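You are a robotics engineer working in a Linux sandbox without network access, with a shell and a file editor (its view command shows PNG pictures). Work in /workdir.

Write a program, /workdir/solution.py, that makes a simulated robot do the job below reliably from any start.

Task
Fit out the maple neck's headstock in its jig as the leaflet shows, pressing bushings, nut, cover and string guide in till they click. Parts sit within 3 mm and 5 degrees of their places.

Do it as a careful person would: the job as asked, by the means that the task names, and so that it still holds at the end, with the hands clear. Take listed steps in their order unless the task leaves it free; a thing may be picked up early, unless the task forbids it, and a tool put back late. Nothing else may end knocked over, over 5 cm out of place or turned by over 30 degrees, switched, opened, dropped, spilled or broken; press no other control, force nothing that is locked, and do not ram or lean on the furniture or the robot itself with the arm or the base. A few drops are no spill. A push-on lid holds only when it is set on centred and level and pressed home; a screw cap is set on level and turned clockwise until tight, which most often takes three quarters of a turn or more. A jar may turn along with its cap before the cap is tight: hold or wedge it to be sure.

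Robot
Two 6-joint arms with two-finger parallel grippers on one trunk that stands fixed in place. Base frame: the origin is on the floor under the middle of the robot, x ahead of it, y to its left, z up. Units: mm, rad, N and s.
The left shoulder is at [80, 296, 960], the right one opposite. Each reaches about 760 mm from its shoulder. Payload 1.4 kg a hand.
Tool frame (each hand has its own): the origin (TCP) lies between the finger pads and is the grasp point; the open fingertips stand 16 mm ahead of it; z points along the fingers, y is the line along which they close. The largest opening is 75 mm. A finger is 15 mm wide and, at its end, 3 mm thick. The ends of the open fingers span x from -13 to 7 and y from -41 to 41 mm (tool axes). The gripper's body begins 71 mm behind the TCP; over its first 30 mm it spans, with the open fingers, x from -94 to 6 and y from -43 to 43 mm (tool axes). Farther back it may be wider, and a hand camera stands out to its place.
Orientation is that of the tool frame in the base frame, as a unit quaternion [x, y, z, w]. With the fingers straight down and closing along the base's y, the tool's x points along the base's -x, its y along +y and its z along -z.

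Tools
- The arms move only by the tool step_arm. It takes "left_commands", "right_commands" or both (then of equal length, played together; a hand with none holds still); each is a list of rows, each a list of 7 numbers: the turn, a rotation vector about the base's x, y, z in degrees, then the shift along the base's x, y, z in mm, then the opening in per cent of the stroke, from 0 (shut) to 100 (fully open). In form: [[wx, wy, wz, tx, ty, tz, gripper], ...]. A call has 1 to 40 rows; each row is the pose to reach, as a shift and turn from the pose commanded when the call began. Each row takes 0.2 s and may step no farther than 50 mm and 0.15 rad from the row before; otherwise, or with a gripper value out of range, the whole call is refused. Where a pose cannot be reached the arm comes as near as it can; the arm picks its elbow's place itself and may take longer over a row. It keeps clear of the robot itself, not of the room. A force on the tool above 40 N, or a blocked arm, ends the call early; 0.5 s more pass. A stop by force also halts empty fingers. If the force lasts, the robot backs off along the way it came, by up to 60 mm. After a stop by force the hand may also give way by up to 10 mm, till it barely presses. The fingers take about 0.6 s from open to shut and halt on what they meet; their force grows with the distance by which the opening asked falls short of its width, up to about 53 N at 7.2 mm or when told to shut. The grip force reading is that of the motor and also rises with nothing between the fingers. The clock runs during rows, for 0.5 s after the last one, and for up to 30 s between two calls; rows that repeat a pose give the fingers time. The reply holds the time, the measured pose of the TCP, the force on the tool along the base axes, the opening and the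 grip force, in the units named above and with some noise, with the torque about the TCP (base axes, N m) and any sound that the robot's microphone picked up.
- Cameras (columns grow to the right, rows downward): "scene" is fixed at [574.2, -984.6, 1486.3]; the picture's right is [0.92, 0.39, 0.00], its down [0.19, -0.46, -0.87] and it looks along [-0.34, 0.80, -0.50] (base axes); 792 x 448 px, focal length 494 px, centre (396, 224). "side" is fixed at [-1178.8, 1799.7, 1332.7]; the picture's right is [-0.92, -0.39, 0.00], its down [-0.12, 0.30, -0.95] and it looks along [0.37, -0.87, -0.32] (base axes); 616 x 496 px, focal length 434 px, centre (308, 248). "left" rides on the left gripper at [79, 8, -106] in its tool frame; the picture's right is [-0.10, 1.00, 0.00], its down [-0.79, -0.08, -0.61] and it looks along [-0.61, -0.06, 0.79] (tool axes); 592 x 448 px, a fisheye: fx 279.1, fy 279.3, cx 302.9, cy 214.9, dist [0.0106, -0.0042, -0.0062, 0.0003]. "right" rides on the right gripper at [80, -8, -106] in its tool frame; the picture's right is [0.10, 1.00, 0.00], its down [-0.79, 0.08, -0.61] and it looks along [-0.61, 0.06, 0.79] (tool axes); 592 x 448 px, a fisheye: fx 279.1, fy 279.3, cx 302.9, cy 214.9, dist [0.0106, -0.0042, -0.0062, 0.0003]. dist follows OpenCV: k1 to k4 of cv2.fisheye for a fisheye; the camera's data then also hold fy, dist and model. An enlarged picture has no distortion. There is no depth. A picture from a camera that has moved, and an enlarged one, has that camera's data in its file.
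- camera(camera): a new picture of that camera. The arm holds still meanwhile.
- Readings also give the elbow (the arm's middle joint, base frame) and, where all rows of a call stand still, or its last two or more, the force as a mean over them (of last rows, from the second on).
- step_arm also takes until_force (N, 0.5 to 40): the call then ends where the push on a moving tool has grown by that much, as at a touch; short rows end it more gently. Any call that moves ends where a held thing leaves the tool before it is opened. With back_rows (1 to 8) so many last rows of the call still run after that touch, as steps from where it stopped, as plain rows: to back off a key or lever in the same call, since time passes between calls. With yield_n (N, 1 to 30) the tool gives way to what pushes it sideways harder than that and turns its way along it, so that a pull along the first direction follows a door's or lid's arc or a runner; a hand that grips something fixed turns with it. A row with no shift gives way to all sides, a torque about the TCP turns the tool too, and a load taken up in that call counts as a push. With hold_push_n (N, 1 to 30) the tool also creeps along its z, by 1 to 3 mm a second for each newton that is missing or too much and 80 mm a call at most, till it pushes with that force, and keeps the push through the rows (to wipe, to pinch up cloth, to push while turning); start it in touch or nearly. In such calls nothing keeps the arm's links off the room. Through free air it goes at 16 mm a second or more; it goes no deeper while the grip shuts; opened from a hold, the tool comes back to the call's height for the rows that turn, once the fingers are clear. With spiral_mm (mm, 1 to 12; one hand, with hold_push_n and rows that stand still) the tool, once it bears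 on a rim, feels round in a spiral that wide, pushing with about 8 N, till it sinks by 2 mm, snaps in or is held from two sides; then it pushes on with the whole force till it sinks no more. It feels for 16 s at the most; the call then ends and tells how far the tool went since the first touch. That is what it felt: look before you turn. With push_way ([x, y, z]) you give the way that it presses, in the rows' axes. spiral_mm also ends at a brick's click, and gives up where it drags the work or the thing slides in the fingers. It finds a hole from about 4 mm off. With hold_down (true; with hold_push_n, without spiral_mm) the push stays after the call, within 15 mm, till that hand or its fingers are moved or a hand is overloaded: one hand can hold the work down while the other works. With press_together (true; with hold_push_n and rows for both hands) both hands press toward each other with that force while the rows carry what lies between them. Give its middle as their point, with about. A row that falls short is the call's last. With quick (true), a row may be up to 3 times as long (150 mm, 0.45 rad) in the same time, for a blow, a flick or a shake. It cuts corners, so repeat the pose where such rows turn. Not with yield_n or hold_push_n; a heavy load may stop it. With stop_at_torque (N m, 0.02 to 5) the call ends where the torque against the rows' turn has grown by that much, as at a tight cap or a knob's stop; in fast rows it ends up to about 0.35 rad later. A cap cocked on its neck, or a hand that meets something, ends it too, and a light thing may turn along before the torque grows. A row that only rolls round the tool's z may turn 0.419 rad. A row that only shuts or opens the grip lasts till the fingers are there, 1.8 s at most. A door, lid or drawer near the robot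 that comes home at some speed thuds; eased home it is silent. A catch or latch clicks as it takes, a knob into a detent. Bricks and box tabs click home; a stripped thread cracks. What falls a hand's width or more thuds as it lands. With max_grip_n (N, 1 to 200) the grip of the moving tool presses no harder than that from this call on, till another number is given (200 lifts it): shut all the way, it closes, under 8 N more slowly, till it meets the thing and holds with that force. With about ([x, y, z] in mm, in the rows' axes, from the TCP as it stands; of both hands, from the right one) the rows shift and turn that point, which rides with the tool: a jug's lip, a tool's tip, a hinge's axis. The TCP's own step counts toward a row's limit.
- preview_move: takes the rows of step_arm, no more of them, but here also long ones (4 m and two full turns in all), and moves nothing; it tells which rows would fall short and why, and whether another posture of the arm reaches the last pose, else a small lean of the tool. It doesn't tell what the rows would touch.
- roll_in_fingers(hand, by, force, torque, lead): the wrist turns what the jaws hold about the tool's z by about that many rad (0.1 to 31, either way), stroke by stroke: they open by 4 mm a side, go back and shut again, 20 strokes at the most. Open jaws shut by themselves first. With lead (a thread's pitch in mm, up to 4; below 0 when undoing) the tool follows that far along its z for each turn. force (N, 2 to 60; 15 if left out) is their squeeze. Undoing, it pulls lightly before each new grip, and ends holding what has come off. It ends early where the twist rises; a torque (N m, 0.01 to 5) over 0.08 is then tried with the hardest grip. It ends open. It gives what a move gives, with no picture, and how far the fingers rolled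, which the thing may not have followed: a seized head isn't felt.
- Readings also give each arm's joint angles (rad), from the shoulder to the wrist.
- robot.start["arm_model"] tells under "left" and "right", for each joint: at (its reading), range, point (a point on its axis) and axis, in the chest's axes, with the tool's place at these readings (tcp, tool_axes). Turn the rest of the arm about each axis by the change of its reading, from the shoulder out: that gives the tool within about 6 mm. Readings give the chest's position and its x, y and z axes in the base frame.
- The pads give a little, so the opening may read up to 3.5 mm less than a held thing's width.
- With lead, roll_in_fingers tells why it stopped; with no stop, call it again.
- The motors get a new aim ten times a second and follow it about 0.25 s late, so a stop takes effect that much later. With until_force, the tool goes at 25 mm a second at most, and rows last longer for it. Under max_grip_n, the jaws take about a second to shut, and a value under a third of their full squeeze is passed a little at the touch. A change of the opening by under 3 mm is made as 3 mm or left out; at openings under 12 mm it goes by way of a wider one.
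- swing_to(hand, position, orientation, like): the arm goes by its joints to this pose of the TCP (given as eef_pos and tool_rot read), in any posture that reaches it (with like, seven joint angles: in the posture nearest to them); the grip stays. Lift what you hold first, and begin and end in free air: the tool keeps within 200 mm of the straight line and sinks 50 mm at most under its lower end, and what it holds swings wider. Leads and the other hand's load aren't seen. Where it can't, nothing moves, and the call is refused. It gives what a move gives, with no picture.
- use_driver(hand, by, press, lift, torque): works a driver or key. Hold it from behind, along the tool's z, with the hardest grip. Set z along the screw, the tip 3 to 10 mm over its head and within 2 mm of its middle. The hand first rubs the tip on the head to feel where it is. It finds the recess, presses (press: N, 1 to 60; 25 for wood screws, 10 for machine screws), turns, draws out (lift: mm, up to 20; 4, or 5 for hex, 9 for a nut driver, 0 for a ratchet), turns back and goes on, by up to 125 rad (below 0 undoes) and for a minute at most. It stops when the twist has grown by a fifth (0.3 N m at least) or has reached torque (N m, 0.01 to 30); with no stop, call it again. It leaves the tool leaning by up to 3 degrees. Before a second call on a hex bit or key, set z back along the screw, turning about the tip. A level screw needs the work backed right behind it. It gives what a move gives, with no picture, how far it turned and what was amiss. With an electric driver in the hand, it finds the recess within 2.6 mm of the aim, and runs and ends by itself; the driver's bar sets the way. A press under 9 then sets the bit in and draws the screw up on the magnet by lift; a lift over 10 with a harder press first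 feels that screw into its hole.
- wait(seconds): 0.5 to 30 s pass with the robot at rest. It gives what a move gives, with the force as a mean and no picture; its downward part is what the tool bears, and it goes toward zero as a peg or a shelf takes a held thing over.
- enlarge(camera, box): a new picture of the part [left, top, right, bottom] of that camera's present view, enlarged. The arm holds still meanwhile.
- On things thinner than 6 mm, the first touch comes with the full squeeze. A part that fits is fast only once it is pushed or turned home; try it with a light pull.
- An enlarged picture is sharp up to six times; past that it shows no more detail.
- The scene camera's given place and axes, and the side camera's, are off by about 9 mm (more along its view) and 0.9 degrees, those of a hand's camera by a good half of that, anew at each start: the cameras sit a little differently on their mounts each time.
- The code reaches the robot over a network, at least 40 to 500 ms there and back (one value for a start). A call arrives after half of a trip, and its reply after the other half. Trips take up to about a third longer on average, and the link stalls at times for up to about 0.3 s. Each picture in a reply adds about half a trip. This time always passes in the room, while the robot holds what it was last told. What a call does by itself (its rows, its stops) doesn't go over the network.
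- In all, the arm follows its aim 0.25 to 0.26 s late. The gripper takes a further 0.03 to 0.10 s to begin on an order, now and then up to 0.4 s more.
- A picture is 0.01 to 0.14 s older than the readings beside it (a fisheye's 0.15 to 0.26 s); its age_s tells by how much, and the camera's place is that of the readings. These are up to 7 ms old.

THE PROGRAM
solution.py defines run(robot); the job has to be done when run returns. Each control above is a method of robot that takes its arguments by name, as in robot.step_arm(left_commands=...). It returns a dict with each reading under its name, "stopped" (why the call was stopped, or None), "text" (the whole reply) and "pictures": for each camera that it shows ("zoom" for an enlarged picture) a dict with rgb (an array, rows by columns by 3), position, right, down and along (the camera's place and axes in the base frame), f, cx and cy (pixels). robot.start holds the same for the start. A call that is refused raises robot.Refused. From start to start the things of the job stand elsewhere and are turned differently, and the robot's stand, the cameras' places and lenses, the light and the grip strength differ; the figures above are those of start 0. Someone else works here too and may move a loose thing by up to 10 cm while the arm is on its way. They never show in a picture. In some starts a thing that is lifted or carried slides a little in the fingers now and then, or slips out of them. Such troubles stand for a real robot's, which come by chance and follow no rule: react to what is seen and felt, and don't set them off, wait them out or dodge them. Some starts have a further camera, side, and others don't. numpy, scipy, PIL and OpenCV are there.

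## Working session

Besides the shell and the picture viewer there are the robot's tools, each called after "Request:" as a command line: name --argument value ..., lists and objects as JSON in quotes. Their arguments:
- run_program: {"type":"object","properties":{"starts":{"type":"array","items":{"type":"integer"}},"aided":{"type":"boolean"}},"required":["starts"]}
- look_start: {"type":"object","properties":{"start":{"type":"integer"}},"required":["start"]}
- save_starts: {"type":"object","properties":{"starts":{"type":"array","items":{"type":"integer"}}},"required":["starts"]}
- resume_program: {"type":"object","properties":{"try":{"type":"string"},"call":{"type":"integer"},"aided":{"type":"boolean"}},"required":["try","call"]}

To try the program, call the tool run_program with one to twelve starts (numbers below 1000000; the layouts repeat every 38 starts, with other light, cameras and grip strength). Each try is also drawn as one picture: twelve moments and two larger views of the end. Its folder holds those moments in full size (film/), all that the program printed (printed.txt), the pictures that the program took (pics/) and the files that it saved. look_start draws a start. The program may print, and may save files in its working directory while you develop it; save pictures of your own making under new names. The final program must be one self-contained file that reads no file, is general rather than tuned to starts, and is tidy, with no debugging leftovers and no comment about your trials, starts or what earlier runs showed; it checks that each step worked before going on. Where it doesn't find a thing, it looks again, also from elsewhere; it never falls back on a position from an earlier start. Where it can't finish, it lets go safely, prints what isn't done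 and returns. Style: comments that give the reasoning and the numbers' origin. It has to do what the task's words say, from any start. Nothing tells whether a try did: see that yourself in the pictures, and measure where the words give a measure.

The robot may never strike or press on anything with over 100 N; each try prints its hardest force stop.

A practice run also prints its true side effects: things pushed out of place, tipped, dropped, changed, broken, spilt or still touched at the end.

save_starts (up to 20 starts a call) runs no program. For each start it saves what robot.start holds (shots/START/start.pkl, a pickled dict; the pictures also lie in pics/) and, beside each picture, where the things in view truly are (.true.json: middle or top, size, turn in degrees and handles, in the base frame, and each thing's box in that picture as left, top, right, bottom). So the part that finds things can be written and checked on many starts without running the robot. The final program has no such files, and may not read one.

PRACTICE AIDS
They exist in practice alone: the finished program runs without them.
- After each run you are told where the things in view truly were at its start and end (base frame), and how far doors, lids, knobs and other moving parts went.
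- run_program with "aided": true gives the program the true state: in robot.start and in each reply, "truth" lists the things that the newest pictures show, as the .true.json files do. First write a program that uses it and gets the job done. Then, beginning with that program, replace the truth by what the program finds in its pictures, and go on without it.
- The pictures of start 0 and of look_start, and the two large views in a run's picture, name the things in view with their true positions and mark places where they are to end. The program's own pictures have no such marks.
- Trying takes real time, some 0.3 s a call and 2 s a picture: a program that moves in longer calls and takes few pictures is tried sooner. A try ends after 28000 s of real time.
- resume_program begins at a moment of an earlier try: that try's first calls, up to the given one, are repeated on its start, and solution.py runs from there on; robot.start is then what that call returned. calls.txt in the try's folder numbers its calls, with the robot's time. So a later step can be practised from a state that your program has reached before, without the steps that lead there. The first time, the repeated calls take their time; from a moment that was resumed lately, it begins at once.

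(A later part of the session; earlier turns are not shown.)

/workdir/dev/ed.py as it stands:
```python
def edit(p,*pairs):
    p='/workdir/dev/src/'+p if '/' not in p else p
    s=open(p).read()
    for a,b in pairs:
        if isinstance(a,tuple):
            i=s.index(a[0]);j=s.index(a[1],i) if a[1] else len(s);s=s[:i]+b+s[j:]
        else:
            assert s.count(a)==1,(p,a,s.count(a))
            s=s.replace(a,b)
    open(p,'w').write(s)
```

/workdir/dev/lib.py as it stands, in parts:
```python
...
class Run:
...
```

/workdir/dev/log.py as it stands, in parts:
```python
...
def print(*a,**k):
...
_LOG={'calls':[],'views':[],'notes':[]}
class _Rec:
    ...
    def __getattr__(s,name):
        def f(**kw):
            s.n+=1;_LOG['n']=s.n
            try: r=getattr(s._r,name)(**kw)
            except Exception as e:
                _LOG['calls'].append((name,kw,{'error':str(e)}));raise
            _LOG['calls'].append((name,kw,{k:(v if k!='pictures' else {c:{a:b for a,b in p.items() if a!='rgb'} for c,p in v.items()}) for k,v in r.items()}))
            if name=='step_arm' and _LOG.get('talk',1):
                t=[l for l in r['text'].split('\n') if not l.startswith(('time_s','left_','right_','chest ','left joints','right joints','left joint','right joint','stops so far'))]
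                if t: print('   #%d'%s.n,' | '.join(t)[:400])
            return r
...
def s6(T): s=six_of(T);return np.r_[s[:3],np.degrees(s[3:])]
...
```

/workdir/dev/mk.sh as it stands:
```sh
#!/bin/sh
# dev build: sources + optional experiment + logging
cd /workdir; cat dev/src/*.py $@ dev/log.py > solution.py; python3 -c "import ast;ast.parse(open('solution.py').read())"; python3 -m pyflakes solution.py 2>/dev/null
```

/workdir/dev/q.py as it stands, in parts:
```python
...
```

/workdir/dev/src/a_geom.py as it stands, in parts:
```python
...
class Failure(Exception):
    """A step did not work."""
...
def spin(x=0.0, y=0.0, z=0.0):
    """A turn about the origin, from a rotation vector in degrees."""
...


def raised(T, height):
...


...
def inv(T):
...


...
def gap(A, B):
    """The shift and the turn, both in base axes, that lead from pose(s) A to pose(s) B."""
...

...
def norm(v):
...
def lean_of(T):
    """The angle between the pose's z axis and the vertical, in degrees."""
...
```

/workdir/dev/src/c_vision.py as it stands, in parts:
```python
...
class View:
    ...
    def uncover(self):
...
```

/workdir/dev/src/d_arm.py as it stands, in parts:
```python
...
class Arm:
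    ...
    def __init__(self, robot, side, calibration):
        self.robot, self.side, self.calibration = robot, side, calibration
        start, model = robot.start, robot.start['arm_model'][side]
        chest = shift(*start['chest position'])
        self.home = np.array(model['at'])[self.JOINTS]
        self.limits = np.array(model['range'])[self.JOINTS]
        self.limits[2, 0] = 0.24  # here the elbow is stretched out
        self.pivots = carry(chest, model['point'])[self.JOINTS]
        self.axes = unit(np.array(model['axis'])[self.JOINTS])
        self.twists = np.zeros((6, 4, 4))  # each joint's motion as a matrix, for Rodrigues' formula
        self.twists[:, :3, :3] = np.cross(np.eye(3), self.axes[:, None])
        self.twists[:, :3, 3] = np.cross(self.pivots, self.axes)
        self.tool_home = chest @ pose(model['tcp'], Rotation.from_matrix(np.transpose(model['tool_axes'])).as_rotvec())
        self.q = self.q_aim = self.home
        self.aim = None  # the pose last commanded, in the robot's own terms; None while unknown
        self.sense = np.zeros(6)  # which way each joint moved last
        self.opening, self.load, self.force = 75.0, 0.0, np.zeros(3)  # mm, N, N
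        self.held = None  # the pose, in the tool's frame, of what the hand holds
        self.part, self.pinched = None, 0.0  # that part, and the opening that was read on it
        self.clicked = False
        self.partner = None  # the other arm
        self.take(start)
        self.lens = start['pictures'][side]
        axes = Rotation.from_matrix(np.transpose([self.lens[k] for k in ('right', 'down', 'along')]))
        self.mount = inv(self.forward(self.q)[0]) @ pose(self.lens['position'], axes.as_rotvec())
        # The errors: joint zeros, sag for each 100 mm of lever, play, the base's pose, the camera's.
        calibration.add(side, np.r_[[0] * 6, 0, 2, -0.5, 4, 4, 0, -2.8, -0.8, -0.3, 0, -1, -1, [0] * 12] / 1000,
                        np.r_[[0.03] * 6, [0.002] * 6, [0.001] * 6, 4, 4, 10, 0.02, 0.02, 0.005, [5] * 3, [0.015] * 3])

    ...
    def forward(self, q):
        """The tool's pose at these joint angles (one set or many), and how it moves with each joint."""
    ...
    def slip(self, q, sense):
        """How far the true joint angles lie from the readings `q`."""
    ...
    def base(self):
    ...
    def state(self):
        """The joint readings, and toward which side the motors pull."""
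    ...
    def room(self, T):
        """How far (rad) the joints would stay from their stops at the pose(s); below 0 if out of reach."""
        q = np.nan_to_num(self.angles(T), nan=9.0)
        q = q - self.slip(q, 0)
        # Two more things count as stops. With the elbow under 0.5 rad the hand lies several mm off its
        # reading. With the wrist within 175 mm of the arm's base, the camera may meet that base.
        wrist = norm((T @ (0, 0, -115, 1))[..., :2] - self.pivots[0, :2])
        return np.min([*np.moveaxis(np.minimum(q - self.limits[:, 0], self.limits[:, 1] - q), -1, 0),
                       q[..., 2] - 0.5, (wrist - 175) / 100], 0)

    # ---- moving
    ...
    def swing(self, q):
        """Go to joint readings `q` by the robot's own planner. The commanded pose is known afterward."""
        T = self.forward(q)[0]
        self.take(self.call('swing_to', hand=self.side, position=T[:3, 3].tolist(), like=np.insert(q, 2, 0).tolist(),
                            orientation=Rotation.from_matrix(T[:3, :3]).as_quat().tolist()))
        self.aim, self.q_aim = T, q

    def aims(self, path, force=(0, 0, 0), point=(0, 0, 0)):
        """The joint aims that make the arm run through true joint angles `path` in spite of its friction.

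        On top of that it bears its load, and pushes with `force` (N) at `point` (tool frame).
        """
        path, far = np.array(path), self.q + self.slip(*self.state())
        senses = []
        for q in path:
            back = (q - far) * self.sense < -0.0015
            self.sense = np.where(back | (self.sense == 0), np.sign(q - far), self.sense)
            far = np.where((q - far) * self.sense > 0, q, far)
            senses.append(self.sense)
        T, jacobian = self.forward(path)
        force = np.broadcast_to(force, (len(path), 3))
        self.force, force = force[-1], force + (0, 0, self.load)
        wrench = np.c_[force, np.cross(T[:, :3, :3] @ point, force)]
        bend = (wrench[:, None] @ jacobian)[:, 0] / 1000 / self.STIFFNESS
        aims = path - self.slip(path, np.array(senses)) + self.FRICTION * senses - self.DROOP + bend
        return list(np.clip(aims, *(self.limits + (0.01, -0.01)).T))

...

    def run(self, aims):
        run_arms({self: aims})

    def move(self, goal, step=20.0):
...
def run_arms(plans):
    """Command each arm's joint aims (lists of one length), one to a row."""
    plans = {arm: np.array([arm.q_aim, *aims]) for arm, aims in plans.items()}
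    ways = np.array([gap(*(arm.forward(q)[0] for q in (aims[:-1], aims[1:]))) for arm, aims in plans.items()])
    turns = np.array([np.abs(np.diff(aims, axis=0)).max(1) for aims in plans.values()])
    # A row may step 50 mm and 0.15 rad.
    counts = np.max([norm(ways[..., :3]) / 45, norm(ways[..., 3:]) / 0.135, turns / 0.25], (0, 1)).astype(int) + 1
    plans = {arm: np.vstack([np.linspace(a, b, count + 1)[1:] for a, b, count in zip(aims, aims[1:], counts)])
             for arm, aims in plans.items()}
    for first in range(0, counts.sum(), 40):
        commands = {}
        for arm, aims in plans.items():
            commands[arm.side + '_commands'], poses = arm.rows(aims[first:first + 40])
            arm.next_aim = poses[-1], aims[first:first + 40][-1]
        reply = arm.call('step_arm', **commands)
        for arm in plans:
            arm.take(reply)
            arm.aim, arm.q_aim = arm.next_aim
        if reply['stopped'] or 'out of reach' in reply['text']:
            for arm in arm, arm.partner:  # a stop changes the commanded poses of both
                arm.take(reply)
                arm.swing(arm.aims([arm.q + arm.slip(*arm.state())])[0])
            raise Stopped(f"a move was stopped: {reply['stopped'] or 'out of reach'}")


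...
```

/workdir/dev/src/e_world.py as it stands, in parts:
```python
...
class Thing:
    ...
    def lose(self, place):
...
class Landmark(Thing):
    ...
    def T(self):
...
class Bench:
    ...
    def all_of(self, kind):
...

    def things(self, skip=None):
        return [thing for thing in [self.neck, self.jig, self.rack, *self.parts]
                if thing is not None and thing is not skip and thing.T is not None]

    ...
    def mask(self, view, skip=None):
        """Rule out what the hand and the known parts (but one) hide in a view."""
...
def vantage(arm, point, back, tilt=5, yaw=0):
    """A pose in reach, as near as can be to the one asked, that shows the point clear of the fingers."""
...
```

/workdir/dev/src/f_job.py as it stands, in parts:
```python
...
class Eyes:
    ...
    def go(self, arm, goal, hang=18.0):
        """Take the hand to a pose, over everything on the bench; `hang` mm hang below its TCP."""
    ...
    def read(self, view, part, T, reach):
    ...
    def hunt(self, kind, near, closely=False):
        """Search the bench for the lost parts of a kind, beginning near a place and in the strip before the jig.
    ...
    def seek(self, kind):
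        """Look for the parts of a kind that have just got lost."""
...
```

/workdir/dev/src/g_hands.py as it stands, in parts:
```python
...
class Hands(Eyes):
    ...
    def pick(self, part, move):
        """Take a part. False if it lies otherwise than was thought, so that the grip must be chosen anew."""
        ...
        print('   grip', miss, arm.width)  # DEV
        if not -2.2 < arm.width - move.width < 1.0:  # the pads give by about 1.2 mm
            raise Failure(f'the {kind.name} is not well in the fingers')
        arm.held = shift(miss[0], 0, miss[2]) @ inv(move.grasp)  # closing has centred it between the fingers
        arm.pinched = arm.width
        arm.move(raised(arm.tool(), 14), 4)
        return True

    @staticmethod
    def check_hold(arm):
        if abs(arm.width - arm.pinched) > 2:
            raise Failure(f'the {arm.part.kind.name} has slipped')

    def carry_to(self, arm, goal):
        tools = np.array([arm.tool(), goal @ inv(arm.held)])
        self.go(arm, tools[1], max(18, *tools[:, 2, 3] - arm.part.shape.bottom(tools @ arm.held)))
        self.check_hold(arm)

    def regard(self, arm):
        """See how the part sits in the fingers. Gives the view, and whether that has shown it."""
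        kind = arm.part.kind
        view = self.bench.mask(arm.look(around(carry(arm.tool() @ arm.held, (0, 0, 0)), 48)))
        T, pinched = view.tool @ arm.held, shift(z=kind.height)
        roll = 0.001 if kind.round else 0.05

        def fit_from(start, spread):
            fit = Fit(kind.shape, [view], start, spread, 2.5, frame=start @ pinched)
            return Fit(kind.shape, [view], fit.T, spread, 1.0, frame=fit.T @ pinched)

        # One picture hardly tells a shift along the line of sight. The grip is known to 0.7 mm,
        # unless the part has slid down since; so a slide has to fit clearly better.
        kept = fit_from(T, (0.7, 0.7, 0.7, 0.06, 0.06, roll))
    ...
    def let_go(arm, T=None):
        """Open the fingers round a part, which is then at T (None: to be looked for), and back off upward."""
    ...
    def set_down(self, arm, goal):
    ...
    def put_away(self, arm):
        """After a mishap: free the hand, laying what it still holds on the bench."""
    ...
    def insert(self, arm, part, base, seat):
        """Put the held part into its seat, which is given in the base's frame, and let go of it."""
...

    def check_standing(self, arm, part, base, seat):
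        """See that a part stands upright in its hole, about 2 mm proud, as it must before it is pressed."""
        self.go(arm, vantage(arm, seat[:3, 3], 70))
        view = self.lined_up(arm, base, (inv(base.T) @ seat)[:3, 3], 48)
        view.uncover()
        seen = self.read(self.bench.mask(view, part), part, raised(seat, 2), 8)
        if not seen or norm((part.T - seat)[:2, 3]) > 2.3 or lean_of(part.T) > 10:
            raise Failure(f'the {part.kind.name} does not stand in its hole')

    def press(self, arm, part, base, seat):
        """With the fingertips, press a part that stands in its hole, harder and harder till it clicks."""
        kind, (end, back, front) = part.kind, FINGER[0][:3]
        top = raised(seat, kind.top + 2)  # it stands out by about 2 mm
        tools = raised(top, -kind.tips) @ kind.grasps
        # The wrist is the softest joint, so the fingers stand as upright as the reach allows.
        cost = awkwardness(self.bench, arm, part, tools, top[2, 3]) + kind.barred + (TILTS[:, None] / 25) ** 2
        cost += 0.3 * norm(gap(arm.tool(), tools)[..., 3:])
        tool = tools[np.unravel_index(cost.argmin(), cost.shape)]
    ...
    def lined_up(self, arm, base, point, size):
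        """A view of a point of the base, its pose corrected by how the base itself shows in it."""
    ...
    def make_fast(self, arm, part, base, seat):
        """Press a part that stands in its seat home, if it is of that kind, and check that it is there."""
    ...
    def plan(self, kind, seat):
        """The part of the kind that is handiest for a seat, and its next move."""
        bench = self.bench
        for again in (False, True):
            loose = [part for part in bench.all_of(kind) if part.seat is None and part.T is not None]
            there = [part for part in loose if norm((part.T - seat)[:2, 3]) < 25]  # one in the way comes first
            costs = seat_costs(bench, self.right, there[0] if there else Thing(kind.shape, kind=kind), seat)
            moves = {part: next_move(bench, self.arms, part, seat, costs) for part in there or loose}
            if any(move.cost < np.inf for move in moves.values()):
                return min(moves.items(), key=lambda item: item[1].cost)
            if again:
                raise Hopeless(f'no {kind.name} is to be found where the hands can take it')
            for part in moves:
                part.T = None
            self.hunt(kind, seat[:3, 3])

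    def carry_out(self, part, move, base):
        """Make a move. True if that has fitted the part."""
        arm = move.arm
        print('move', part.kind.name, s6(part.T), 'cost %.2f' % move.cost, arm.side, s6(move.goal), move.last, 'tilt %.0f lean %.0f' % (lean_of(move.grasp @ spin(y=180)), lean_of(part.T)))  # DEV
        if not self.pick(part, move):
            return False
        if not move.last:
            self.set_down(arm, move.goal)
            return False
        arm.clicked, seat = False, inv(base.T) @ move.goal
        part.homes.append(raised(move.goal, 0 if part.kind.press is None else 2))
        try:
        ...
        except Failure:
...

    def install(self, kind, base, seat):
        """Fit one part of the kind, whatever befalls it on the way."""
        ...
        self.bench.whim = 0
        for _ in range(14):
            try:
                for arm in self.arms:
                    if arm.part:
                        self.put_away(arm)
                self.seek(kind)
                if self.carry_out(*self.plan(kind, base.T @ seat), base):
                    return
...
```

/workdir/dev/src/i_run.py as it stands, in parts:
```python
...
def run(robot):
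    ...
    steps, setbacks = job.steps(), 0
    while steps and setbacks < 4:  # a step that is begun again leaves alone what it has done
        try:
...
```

```bash
cd /workdir; cat > /tmp/a.py <<'E'
exec(open('/workdir/dev/q.py').read())
r=Run('runs/050_start51')
for n in (293,294,295,296,297):
    name,kw,rep=r.log['calls'][n-1]
    print(n,name,np.array(kw.get('right_commands',0)).round(1));print(rep['text'][:900]);print({k:v for k,v in rep.items() if k in('stopped','heard')})
E
python3 /tmp/a.py | cut -c1-260; grep -h "press 25\|press 30" runs/050*/dev.txt | sort | uniq -c | sort -rn | head -40
```

```text
293 step_arm [[ -0.5   4.7  -0.  -20.7  -0.9 -25.2  11.3]
 [ -0.5   4.7  -0.  -20.7  -0.9 -25.2  11.3]]
time_s: 600.8
left_eef_pos: [318.1, 395.5, 955.0]
left_tool_rot: [-0.013, 0.999, -0.006, 0.043]
left_contact_force: [1.6, 0.6, 0.3]
left_moment: [-0.01, -0.07, 0.06]
left_width: 23.8
left_grasp_force: 0.0
left_joint angles: [-0.33, 0.103, 0.0, 1.805, 1.157, 1.534, -0.302]
left_elbow: [105.0, 315.2, 1223.1]
right_eef_pos: [640.9, -263.9, 803.3]
right_tool_rot: [-0.012, 0.967, -0.005, 0.255]
right_contact_force: [-11.0, -1.0, 16.4]
right_moment: [-0.05, -0.1, 0.03]
right_width: 7.7
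right_grasp_force: 0.0
right_joint angles: [0.07, 1.093, 0.0, 0.908, 0.627, 1.607, 0.035]
right_elbow: [313.9, -282.0, 1081.0]
right joints allow a turn about the tool's z of: [2.094, -2.094]
chest position: [-0.2, 0.1, 960.0]
chest axes: [[1.0, 0.0, 0.0004], [0.0, 1.0, -0.0001], [-0.0004, 0.0001, 1.0]]
{'stopped': None}
294 step_arm [[ -0.4   4.6  -0.1 -21.5  -1.5 -23.2  11.3]
 [ -0.4   4.6  -0.1 -21.5  -1.5 -23.2  11.3]]
time_s: 602.0
left_eef_pos: [318.0, 395.6, 955.0]
left_tool_rot: [-0.013, 0.999, -0.006, 0.043]
left_contact_force: [1.8, 0.1, -0.3]
left_moment: [0.01, -0.1, 0.03]
left_width: 23.8
left_grasp_force: 0.0
left_joint angles: [-0.33, 0.103, 0.0, 1.805, 1.157, 1.534, -0.302]
left_elbow: [105.0, 315.2, 1223.1]
right_eef_pos: [639.9, -263.2, 801.6]
right_tool_rot: [-0.011, 0.968, -0.007, 0.252]
right_contact_force: [-6.6, -1.4, 20.7]
right_moment: [0.06, -0.08, 0.06]
right_width: 7.7
right_grasp_force: 0.1
right_joint angles: [0.073, 1.096, 0.0, 0.906, 0.632, 1.614, 0.04]
right_elbow: [314.0, -280.9, 1081.1]
right joints allow a turn about the tool's z of: [2.094, -2.094]
chest position: [-0.3, 0.1, 960.0]
chest axes: [[1.0, 0.0, 0.0005], [0.0, 1.0, -0.0002], [-0.0005, 0.0002, 1.0]]
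{'stopped': None}
295 step_arm [[ -0.4   5.5  -0.1 -26.5  -0.7 -24.8  11.3]
 [ -0.4   5.5  -0.1 -26.5  -0.7 -24.8  11.3]]
time_s: 603.2
left_eef_pos: [318.0, 395.6, 955.1]
left_tool_rot: [-0.013, 0.999, -0.006, 0.043]
left_contact_force: [1.3, 0.1, -0.7]
left_moment: [-0.02, -0.07, 0.02]
left_width: 23.8
left_grasp_force: 0.1
left_joint angles: [-0.33, 0.103, 0.0, 1.805, 1.157, 1.534, -0.302]
left_elbow: [105.0, 315.2, 1223.1]
right_eef_pos: [636.0, -262.9, 793.5]
right_tool_rot: [-0.009, 0.97, -0.01, 0.243]
right_contact_force: [-5.7, -1.6, 26.5]
right_moment: [0.07, -0.08, 0.03]
right_width: 7.7
right_grasp_force: 0.2
right_joint angles: [0.075, 1.108, 0.0, 0.908, 0.637, 1.62, 0.044]
right_elbow: [316.0, -281.0, 1078.1]
right joints allow a turn about the tool's z of: [1.92, -2.094]
chest position: [-0.8, 0.3, 960.1]
chest axes: [[1.0, 0.0, 0.0007], [0.0, 1.0, -0.0002], [-0.0007, 0.0002, 1.0]]
heard: snap
{'stopped': None, 'heard': 'snap'}
296 step_arm [[  0.7  -4.6   0.1  22.6  -0.8  25.   11.3]
 [  1.4  -9.1   0.2  43.7  -2.   51.8  11.3]
 [  1.6 -12.8   0.3  60.   -1.6  71.8  11.3]
 [  1.9 -16.5   0.4  75.3  -1.2  92.9  11.3]
 [  2.2 -20.3   0.5  90.5  -0.7 115.3  11.3]
 [  2.5 -24.2   0.7 104.6  -0.3 138.9  11.3]
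 [  2.5 -24.2   0.7 104.6  -0.3 138.9  11.3]]
time_s: 605.6
left_eef_pos: [318.3, 395.8, 954.9]
left_tool_rot: [-0.014, 0.999, -0.006, 0.043]
left_contact_force: [0.7, -0.2, 0.4]
left_moment: [0.04, 0.0, 0.03]
left_width: 23.8
left_grasp_force: 0.1
left_joint angles: [-0.33, 0.103, 0.0, 1.805, 1.155, 1.532, -0.302]
left_elbow: [105.0, 315.2, 1223.1]
right_eef_pos: [731.6, -262.5, 925.8]
right_tool_rot: [-0.006, 0.902, 0.009, 0.431]
right_contact_force: [0.8, 0.7, -0.5]
right_moment: [-0.09, 0.0, -0.02]
right_width: 7.7
right_grasp_force: 0.1
right_joint angles: [0.059, 1.255, 0.0, 0.279, 0.717, 1.595, 0.033]
right_elbow: [329.9, -284.1, 1042.0]
right hand out of reach, approached as far as the arm can: row 6 (row 6: the arm is stretched; short by 19.0 mm and 0.035 rad)
right joints allow a turn about the tool's z of: [0.349, -0.524]
chest position: [0.0, -0.1, 960.0]
chest axes: [[1.0, 0.0, 0.0], [0.0, 1.0, 0.0], [0.0, 0.0, 1.0]]
{'stopped': None}
297 swing_to 0
time_s: 606.7
left_eef_pos: [318.3, 395.7, 954.9]
left_tool_rot: [-0.014, 0.999, -0.006, 0.043]
left_contact_force: [-0.4, -0.7, -0.5]
left_moment: [-0.03, -0.01, 0.02]
left_width: 23.8
left_grasp_force: 0.1
left_joint angles: [-0.33, 0.103, 0.0, 1.805, 1.155, 1.532, -0.302]
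left_elbow: [105.0, 315.2, 1223.1]
right_eef_pos: [732.2, -262.6, 927.4]
right_tool_rot: [-0.007, 0.901, 0.009, 0.433]
right_contact_force: [2.7, 0.5, -2.1]
right_moment: [-0.02, 0.14, 0.04]
right_width: 7.7
right_grasp_force: 0.1
right_joint angles: [0.059, 1.253, 0.0, 0.278, 0.716, 1.593, 0.031]
right_elbow: [329.9, -284.1, 1042.0]
chest position: [0.0, -0.1, 960.0]
chest axes: [[1.0, 0.0, 0.0], [0.0, 1.0, 0.0], [0.0, 0.0, 1.0]]
{'stopped': None}
      1    press 25 [-5.43 -0.98 -9.87] True tilt 20
      1    press 25 [-4.35 -2.8  -7.45] True tilt 20
      1    press 25 [-2.37  1.96 -9.3 ] True tilt 20
      1    press 25 [-1.26  0.62 -1.04] True tilt 30
      1    press 25 [-0.89  0.3  -8.47] True tilt 20
      1    press 25 [-0.66  0.97 -7.22] True tilt 0
      1    press 25 [-0.37 -1.69 -8.3 ] True tilt 10
      1    press 25 [ 4.01  0.67 -7.65] True tilt 0
      1    press 25 [ 3.32 -0.32 -1.24] True tilt 30
      1    press 25 [ 2.77 -0.43 -1.16] True tilt 30
      1    press 25 [ 2.61 -1.94 -7.02] True tilt 0
      1    press 25 [ 2.04  1.16 -6.75] True tilt 0
      1    press 25 [ 1.8  -0.8  -6.86] True tilt 0
      1    press 25 [ 1.6  -0.01 -0.43] True tilt 30
      1    press 25 [ 1.54  0.44 -4.55] True tilt 0
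      1    press 25 [ 1.2   0.58 -7.67] True tilt 0
      1    press 25 [ 1.15  0.14 -7.21] True tilt 0
      1    press 25 [ 0.96  0.01 -7.88] True tilt 0
      1    press 25 [ -6.72   0.21 -13.91] True tilt 30
      1    press 25 [ -1.47   0.49 -10.87] True tilt 20
```

```bash
cd /workdir; cp -r dev/src dev/src_old8; cat > /tmp/e.py <<'E'
exec(open('/workdir/dev/ed.py').read())
edit('g_hands.py',
(('    def check_standing(self','    def press(self'),'''    @staticmethod
    def stands_in(part, seat):
        off = gap(seat, part.T)
        return norm(off[:2]) < 2.3 and lean_of(part.T) < 10 and (part.kind.round or abs(off[5]) < 0.2)

    def check_standing(self, arm, part, base, seat):
        """See that a part stands upright in its hole, about 2 mm proud, as it must before it is pressed."""
        for yaw in (0, 40, -40):  # a glint can make it seem to lean in one view
            self.go(arm, vantage(arm, seat[:3, 3], 70, 5, yaw))
            view = self.lined_up(arm, base, (inv(base.T) @ seat)[:3, 3], 48)
            view.uncover()
            if self.read(self.bench.mask(view, part), part, raised(seat, 2), 8) and self.stands_in(part, seat):
                return
        raise Failure(f'the {part.kind.name} does not stand in its hole')

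'''),
('''            for part in moves:
                part.T = None
            self.hunt(kind, seat[:3, 3])
''','''            for part in moves:  # they may lie otherwise than was thought
                part.lose(part.T[:3, 3])
            self.seek(kind)
            self.hunt(kind, seat[:3, 3])
'''),
('''            loose = [part for part in bench.all_of(kind) if part.seat is None and part.T is not None]
''','''            loose = bench.loose(kind)
'''),
(('    def carry_out(self','    def install(self'),'''    def secure(self, part, base, seat):
        """Bring a part home that is in the right hand, or that stands in its seat already."""
        arm, goal = self.right, base.T @ seat
        arm.clicked = False
        part.homes.append(raised(goal, 0 if part.kind.press is None else 2))
        try:
            if arm.part:
                self.insert(arm, part, base, seat)
            self.make_fast(arm, part, base, goal)
        except Failure:
            if not arm.clicked:
                part.lose(goal[:3, 3])
                raise
            if arm.part:  # what has clicked is fast: pulling at it would lift the neck
                self.let_go(arm)
            part.T = goal
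        part.seat = seat

    def carry_out(self, part, move, base):
        """Make a move. True if that has fitted the part."""
        print('move', part.kind.name, s6(part.T), 'cost %.2f' % move.cost, move.arm.side, s6(move.goal), move.last, 'tilt %.0f lean %.0f' % (lean_of(move.grasp @ spin(y=180)), lean_of(part.T)))  # DEV
        if not self.pick(part, move):
            return False
        if move.last:
            self.secure(part, base, inv(base.T) @ move.goal)
        else:
            self.set_down(move.arm, move.goal)
        return move.last

'''),
('''        for _ in range(14):
            try:
                for arm in self.arms:
                    if arm.part:
                        self.put_away(arm)
                self.seek(kind)
''','''        for attempt in range(12):
            try:
                for arm in self.arms:
                    if arm.part:
                        self.put_away(arm)
                self.seek(kind)
                for part in self.bench.loose(kind):
                    # One that only needs pressing is left in its hole, unless pressing keeps failing.
                    if kind.press is not None and attempt % 3 < 2 and self.stands_in(part, base.T @ seat):
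                        return self.secure(part, base, seat)
'''))
edit('e_world.py',
('''    def things(self, skip=None):''','''    def loose(self, kind):
        return [part for part in self.all_of(kind) if part.seat is None and part.T is not None]

    def things(self, skip=None):'''))
edit('d_arm.py',
('''        # Two more things count as stops. With the elbow under 0.5 rad the hand lies several mm off its
        # reading. With the wrist within 175 mm of the arm's base, the camera may meet that base.
        wrist = norm((T @ (0, 0, -115, 1))[..., :2] - self.pivots[0, :2])
        return np.min([*np.moveaxis(np.minimum(q - self.limits[:, 0], self.limits[:, 1] - q), -1, 0),
                       q[..., 2] - 0.5, (wrist - 175) / 100], 0)
''','''        # More things count as stops. With the elbow under 0.5 rad the hand lies several mm off its reading.
        # With the wrist within 175 mm of the arm's base, the camera may meet that base; short of x = 145, the trunk.
        wrist = norm((T @ (0, 0, -115, 1))[..., :2] - self.pivots[0, :2])
        return np.min([*np.moveaxis(np.minimum(q - self.limits[:, 0], self.limits[:, 1] - q), -1, 0),
                       q[..., 2] - 0.5, (wrist - 175) / 100, ((T @ self.mount)[..., 0, 3] - 145) / 100], 0)
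'''),
('''        self.aim = None  # the pose last commanded, in the robot's own terms; None while unknown
''','''        self.aim = None  # the pose last commanded, in the robot's own terms; None while unknown
        self.meant = self.home  # the true joint angles that this command is to bring about
'''),
('''        self.aim, self.q_aim = T, q
''','''        self.aim, self.q_aim, self.meant = T, q, q
'''),
('''        self.force, force = force[-1], force + (0, 0, self.load)
''','''        self.meant, self.force, force = path[-1], force[-1], force + (0, 0, self.load)
'''),
('''    def run(self, aims):
''','''    def astray(self):
        """Whether the hand is far from where it should be: under a heavy push the robot may drop a command unannounced."""
        return norm((self.forward(self.meant)[0] - self.forward(self.q + self.slip(*self.state()))[0])[:3, 3]) > 60

    def run(self, aims):
'''),
('''        if reply['stopped'] or 'out of reach' in reply['text']:
''','''        astray = first + 40 >= counts.sum() and any(arm.astray() for arm in plans)
        print('   ASTRAY') if astray else None  # DEV
        if reply['stopped'] or 'out of reach' in reply['text'] or astray:
'''),
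("""{reply['stopped'] or 'out of reach'}")""","""{reply['stopped'] or 'the hand did not get there'}")"""))
edit('i_run.py',('setbacks < 4','setbacks < 3'))
s=open('/workdir/dev/log.py').read()
s=s.replace("s.n+=1;_LOG['n']=s.n\n","s.n+=1;_LOG['n']=s.n\n            if s.n>1700: raise SystemExit('dev call limit')\n")
open('/workdir/dev/log.py','w').write(s)
E
python3 /tmp/e.py; cat dev/src/h_neck.py
```

```text
# --------------------------------------------------------------------------- carrying the neck

POSTS = POCKET + HEADS.top - NECK_SEAT  # how far above its seat the neck meets the posts
CRADLE_END = 568.0  # along the neck: on this edge of the cradle it turns while its head is up


class NeckCarry:
    """Both hands take the neck to the jig and lay its heel in the cradle. Then the right one lowers the headstock.

    A far jig is reached only with the fingers leaning outward. The neck creeps in any grip that is
    not flat on its sides, so it is gripped upright and rolled along with the hands.
    """

    WEIGHT = 5.0  # N, from how far the arms sink under it
    HIGH = POSTS + 28  # two arms that hold one thing keep their height only to some 10 mm

    def __init__(self, eyes):
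        self.eyes, self.bench, self.arms = eyes, eyes.bench, eyes.arms
        self.right, self.left = self.arms
        self.start, self.seat = self.bench.neck.T, raised(self.bench.jig.T, NECK_SEAT)
        self.seat[:2, 3] = np.mean([carry(head.T, (0, 0, 30)) for head in self.bench.all_of(HEADS)], 0)[:2]
        self.openings = {self.right: 62, self.left: 73}  # the neck is 44 and 55 mm wide at the hands
        plans = {}
        for self.roll in range(0, 19, 2):
            plans[self.roll] = self.choose(self.right, (135, 128, 160), 90), self.choose(self.left, (480, 440, 400), -90)
        self.roll = min(plans, key=lambda roll: (roll / 8) ** 2 + sum(cost for cost, _ in plans[roll]))
        self.grips = {arm: grip for arm, (_, grip) in zip(self.arms, plans[self.roll])}
        for arm, grip in self.grips.items():  # DEV
            print('neck grip', arm.side, 'roll', self.roll, 'y %.0f tilt %.0f room %.2f' % (grip[1, 3], lean_of(grip @ spin(y=180)), arm.room(self.over(POSTS) @ grip)))  # DEV
        self.bias = {arm: np.zeros(3) for arm in self.arms}  # what each hand's aim has been found to need

    def over(self, head, heel=0.0, back=0.0, aside=0.0, roll=0.0):
        """The rolled neck's pose with its headstock's middle and its heel's low edge so high over their seats.

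        It is drawn `back` mm toward its head, and the heel lies `aside` mm outward.
        """
        roll = max(roll, self.roll)
        pitch, yaw = np.degrees([heel + 29 * np.sin(np.radians(roll)) - head, -aside]) / CRADLE_END
        return self.seat @ shift(0, -back, head + 3) @ spin(pitch, 0, yaw) @ spin(y=-roll) @ shift(z=-3)

    def choose(self, arm, places, yaw):
        """The best grip (tool pose in the neck's frame) at one of the places along the neck, and its cost."""
        grid = np.array(list(itertools.product(places, range(-10, 41, 5))))  # farther tilted, the camera would meet the posts
        grips = np.array([shift(y=y) @ pinch(18, 6, tilt, yaw) for y, tilt in grid])
        stations = self.start, self.over(self.HIGH, 30, 10, 9), self.over(self.HIGH), self.over(self.roll / 2)
        tools = np.array([T @ grips for T in stations])
        points = hand_points(self.openings[arm]) @ np.swapaxes(tools[..., :3, :3], -1, -2) + tools[..., None, :3, 3]
        clear = self.bench.clearance(points, self.bench.neck).min((0, 2))
        cost = (3 * np.maximum(0, 1 - arm.room(tools).min(0) / 0.2) ** 2 + 3 * np.maximum(0, 1 - clear) ** 2
                + (((grid - (places[0], 0)) / (150, 50)) ** 2).sum(1))
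        return cost.min(), grips[cost.argmin()]

    def holders(self):
        return [arm for arm in self.arms if arm.held is not None]

    def rehearse(self):
        """Where the posts seem to the right arm when it is bent as it will be with the neck, which will hide them."""
        arm = self.right
        arm.opening = self.openings[arm]
        self.eyes.go(arm, turned(self.over(POSTS + 18) @ self.grips[arm], arm.pivots[0], [-9])[0])
        tips = self.over(POSTS)[:3, 3]
        return carry(inv(self.eyes.lined_up(arm, self.bench.jig, (0, 0, PLATE), 75).error), tips) - tips

    def see(self, arm, T, spread):
        view = hide_fingers(arm.look(around(carry(arm.tool(), (25, 0, 0)), 90)))
        place = view.tool[:3, 3]
        fit = Fit(NECK, [view], T, spread, 3.0, frame=shift(*place))
        for pitch in (0, 4, -4, 8, -8, 12, -12):  # it may have slid, or swung down at its other end
            if fit.support < 0.7:
                guess = shift(*place) @ spin(x=pitch) @ shift(*-place) @ T
                fit = max(fit, locate(NECK, view, guess, place, 12, 3, (0, -5, -10)), key=lambda other: other.support)
        print('   neck', arm.side, s6(shift(*-view.tool[:3, 3]) @ fit.T @ inv(T) @ shift(*view.tool[:3, 3])), '%.2f %d' % (fit.support, fit.count), 'w %.1f' % arm.width)  # DEV
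        if fit.support < 0.55:
            raise Failure(f'the neck is not at the {arm.side} hand')
        return fit.T

    def regard(self, arm):
        """See how the neck sits in a hand. Gives its pose."""
        T = self.see(arm, arm.tool() @ arm.held, (2, 2, 2, 0.04, 0.04, 0.02))
        arm.held = inv(arm.tool()) @ T
        print('      at', s6(inv(self.seat) @ T), 'elbow %.2f' % arm.q[2])  # DEV
        return T

    def handy(self, arm, T):
        """The neck's pose T, rolled as far as the arm needs to reach its grip. On the bench there is no room to roll."""
        poses = np.array([T @ shift(z=18) @ spin(y=-roll) @ shift(z=-18) for roll in range(19 if T[2, 3] > BENCH + 15 else 1)])
        return poses[np.minimum(arm.room(shift(z=40) @ poses @ self.grips[arm]), 0.1).argmax()]

    def take(self, T, arms):
        """Grip the neck, which lies at T, with those of the arms that don't hold it yet."""
        free, seen = [arm for arm in arms if arm.held is None], {}
        self.eyes.busy = list(arms)
        for arm in free:
            arm.opening = self.openings[arm]
            arm.travel(raised(self.handy(arm, T) @ self.grips[arm], 40), max(CRUISE + 30, T[2, 3] + 60))
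        for arm in free:
            seen[arm] = self.handy(arm, self.see(arm, T, (2, 2, 1, 0.005, 0.005, 0.01)))
            arm.land(seen[arm] @ self.grips[arm], (0, 0, 0), (1.5, 1.5))
        for arm in free:
            arm.opening, arm.held = 0, inv(arm.tool()) @ seen[arm]
        run_arms({arm: [arm.q_aim] for arm in arms})
        for arm in arms:
            self.regard(arm)
            arm.load = self.WEIGHT / 2

    def goal(self, arm, T):
        """The hand's pose that has the neck at T. The grip keeps its planned turn, so that no errors add up."""
        tool = T @ self.grips[arm]
        tool[:3, 3] = (T @ inv(arm.held))[:3, 3] + self.bias[arm]
        return tool

    def bring(self, way, step):
        """Carry the neck through a list of poses."""
        plans = {arm: [arm.tool()] for arm in self.holders()}
        for T in way:
            count = max(len(between(poses[-1], self.goal(arm, T), step)) for arm, poses in plans.items())
            for arm, poses in plans.items():
                poses += between(poses[-1], self.goal(arm, T), count=count)
        run_arms({arm: arm.aims(arm.through(poses[1:] + poses[-1:] * 2)) for arm, poses in plans.items()})
        if any(arm.width < 30 for arm in plans):
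            raise Failure('a hand has lost the neck')

    def set_heel(self):
        """Lay the heel between the cradle's cheeks, which stand 12 mm high and leave it 2.7 mm on each side.

        Rolled by 8 degrees or more, its near edge dips in from well outside, and it slides home against the near cheek.
        """
        left, end = self.left, (-29, CRADLE_END, 0)
        for aside in (9, 14, 6, 18):
            left.load = self.WEIGHT / 2
            self.bring([self.over(self.HIGH, 26, 10, aside, 8)] * 2 + [self.over(self.HIGH, 8, 10, aside, 8)], 8)
            print('   heel', carry(inv(self.seat) @ self.regard(left), end) - end)  # DEV
            left.load = 0
            self.bring([self.over(self.HIGH, 0, 10, aside, 8), self.over(self.HIGH, -3, 10, -9, 8), self.over(self.HIGH, -3, 10, -5)], 3)
            off = carry(inv(self.seat) @ self.regard(left), end) - end
            print('   heel down', off)  # DEV
            if off[2] < 5 and off[0] < 4:
                return
        raise Failure('the heel does not go into the cradle')

    def hover(self, offset, height):
        """Come down to `height` over the seat, again and again, till the holes are within about 1 mm of the posts.

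        The hand comes from the side each time, so that the base joint takes up its play the same way.
        """
        arm = self.right
        for count in range(1, 13):
            self.bring([self.over(height + up, 0, back, -6) for up, back in ((11, 0), (11, 14), (11, 14), (11, 0), (0, 0))], 4)
            miss = (self.over(height) - self.regard(arm))[:3, 3] + offset
            print('   miss', height, miss, self.bias[arm])  # DEV
            if max(norm(miss[:2]) / 1.1, -miss[2] / 3.5) < 0.9 + 0.1 * count:
                return
            # The neck turns about its heel, so the holes move 1.3 times as far as the hand. Heights scatter most.
            self.bias[arm] = np.clip(self.bias[arm] + miss / (1.3, 1, 2) / min(0.7 + 0.5 * count, 3), -14, 14)

    def lower_head(self, offset):
        """Lower the headstock over the posts, which the holes clear by 2.2 mm, and then over their collars."""
        arm, rows = self.right, 21 * np.sin(np.radians(self.roll))  # the near holes lie so much lower, the far ones higher
        offset = offset + (0, 0, 1.5)  # the links bend under the load, unread
        self.bias[arm] = offset + (0, 3, 0)  # the heel drags in the cradle

        def height():
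            return (self.regard(arm) - self.seat)[2, 3] - offset[2]

        for aside in [np.zeros(3)] * 2 + list(ring(0, 0, 0, 2.5, 7)[[0, 3, 6, 2, 5, 1, 4]]):
            if height() < POSTS - rows - 5:
                break
            arm.load = 0.65 * self.WEIGHT
            self.bring([self.over(POSTS + rows + 14, 0, 0, -6)], 4)
            self.hover(offset + aside, POSTS + rows + 5)
            self.bring([self.over(POSTS - rows - 5, 0, 0, -6)], 3)
            arm.load = 0.35 * self.WEIGHT
            self.bring([self.over(POSTS - rows - 9, 0, 0, -6)], 3)
        else:
            raise Failure('the posts do not enter the holes')
        arm.load, self.bias[arm] = 0, offset
        rest = self.over(1.5 * rows, 0, 0, -6)  # its near edge rests on the machine heads
        self.bring([rest], 3)
        # The collars are 7 mm high and leave under 1 mm of play. Strokes to and fro pass the place where the neck drops.
        for way in ring(0, 0, 0, 1, 7)[[0, 3, 6, 2, 5, 1, 4] * 2]:
            print('   down', 1.5 * rows)  # DEV
            if height() < 1.5 * rows + 1.2:
                break
            arm.push(shift(*2 * way) @ self.goal(arm, rest), 3 * way + DOWN, (0, 0, 0), 6)
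        arm.ease()

    def release(self, arms):
        """Open slowly, so that a rolled neck settles flat in the fingers, and rise."""
        for part in (0, 0.15, 0.3, 1):
            for arm in arms:
                arm.opening, arm.load, arm.held = self.openings[arm] - 16 * (1 - part), 0, None
            run_arms({arm: [arm.q_aim] * 2 for arm in arms})
        for arm in arms:
            arm.move(raised(arm.tool(), 50), 10)

    def carry_across(self):
        self.take(self.start, self.arms)
        self.bring([raised(self.start, 15)], 5)
        self.bring([raised(self.start, NECK_SEAT + self.HIGH)] * 2, 15)
        for arm in self.arms:
            self.regard(arm)
        self.bring([self.over(self.HIGH, 30, 10)], 20)
        self.bias[self.right][2] = 0.6 * (self.over(self.HIGH) - self.regard(self.right))[2, 3]
        self.set_heel()
        self.release([self.left])
        self.eyes.park(self.right)

    def measure(self):
        """See how the neck lies on the jig, free of the hands."""
        arm, middle = self.right, carry(self.seat, (0, 20, HEADSTOCK))
        self.eyes.go(arm, vantage(arm, middle, 85, 10))
        view = self.bench.mask(arm.look(around(middle, 80)))
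        fit = locate(NECK, view, self.seat, middle, 20, 3, range(0, 36, 7))
        if fit.support < 0.6:
            raise Failure('the neck is not on the jig')
        flat = shift(*fit.T[:3, 3]) @ spin(z=yaw_of(fit.T))
        level = Fit(NECK, [view], flat, (3, 3, 3, 0.005, 0.005, 0.01), 2.0)  # it tells the height better
        print('neck', s6(inv(self.seat) @ fit.T), s6(inv(self.seat) @ level.T), '%.2f %.2f %d' % (fit.support, level.support, fit.count))  # DEV
        self.bench.neck = Thing(NECK, (level if level.support > fit.support - 0.05 else fit).T)
        return self.bench.neck.T, view

    def see_posts(self, neck, view):
        """See that a post stands in each hole, and where."""
        view.uncover()
        hide_fingers(view)
        for head in self.bench.all_of(HEADS):
            post = neck @ shift(z=-NECK_SEAT) @ head.seat
            fit = Fit(POST, [view], post, (1.5, 1.5, 0.3, 0.002, 0.002, 0.002), 2.0, neck[2, 3] + HEADSTOCK + 0.5)
            print('post', s6(inv(post) @ fit.T), '%.2f %d' % (fit.support, fit.count))  # DEV
            if fit.support < 0.5:
                raise Failure('a post does not stand in its hole')
            head.T = fit.T

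    def run(self):
        offset = self.rehearse()
        self.carry_across()
        for _ in range(4):
            try:
                self.lower_head(offset)
            except Failure:
                print('MISHAP in lower_head')  # DEV
                if self.right.width > 30:  # one that has slipped out is simply taken up again
                    raise
            self.release([self.right])
            T, view = self.measure()
            if abs(T[2, 3] - self.seat[2, 3]) < 2.8 and lean_of(inv(self.seat) @ T) < 0.9:
                return self.see_posts(T, view)
            self.take(T, [self.right])
        raise Failure('the neck does not come to lie flat')

    def retreat(self):
        """After a mishap: lay the neck back where it was taken."""
        for arm in self.holders():
            if arm.width < 30:
                self.release([arm])
        T = self.regard(self.holders()[0]) if self.holders() else self.bench.neck.T
        if abs(T[2, 3] - BENCH) > 3 or lean_of(T) > 1:
            self.take(T, self.arms)
            top = self.seat[2, 3] + self.HIGH
            self.bias = {arm: np.zeros(3) for arm in self.arms}
            if T[0, 3] > self.seat[0, 3] - 100:
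                self.bring([raised(self.regard(self.right), 20), self.over(self.HIGH, 30, 10)], 4)
            else:
                self.bring([raised(T, 20)], 4)
            self.bring([raised(self.start, top - BENCH)] * 2 + [raised(self.start, 12)], 15)
            for arm in self.arms:
                arm.load = 0
            self.bring([self.start], 3)
        if self.holders():
            self.release(self.holders())
```

```bash
cd /workdir; cat > /tmp/e.py <<'E'
exec(open('/workdir/dev/ed.py').read())
edit('d_arm.py',
('''        self.meant = self.home  # the true joint angles that this command is to bring about
''','''        self.meant = self.home  # the joint readings that this command is to bring about
'''),
('''        self.meant, self.force, force = path[-1], force[-1], force + (0, 0, self.load)
''','''        self.force, force = force[-1], force + (0, 0, self.load)
'''),
('''        aims = path - self.slip(path, np.array(senses)) + self.FRICTION * senses - self.DROOP + bend
''','''        readings = path - self.slip(path, np.array(senses))
        self.meant, aims = readings[-1], readings + self.FRICTION * senses - self.DROOP + bend
'''),
('''self.forward(self.q + self.slip(*self.state()))[0])[:3, 3]) > 60''','''self.forward(self.q)[0])[:3, 3]) > 60'''))
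E
python3 /tmp/e.py; sh dev/mk.sh; python3 -c "import ast;ast.parse(open('/workdir/solution.py').read())"; cat dev/stat.py
```

```text
import sys,glob,re
for d in sorted(sum([glob.glob('/workdir/runs/%s*'%a) for a in sys.argv[1:]],[])):
    try: L=open(d+'/dev.txt').read().split('\n')
    except FileNotFoundError: L=open(d+'/printed.txt').read().split('\n')
    out=[];cur=None;notes=[]
    for l in L:
        if l.startswith('move '):
            k=l.split()[1][0]+('' if 'True' in l else '>');cur=[k.replace('m','h').replace('t','c').replace('s','g'),0,''];out.append(cur)
        elif l.startswith('neck grip right'): cur=['N',0,''];out.append(cur)
        elif l.startswith('   sink') or l.startswith('   miss'): cur[1]+=1
        elif l.startswith('   press') and 'True' in l: cur[2]+='@'+l.split()[1]
        elif 'SLID' in l: cur[2]+='s'
        elif 'MISHAP' in l:
            notes.append(l[7:90])
            if cur: cur[2]+='!'
        elif l.startswith(('Stopped','Trouble','Not done','Traceback','The headstock','calls ')): notes.append(l[:110])
    print(d.split('/')[-1],' '.join('%s%s%s'%(k,n or '',x) for k,n,x in out));print('      ',' | '.join(notes[-8:]))
```

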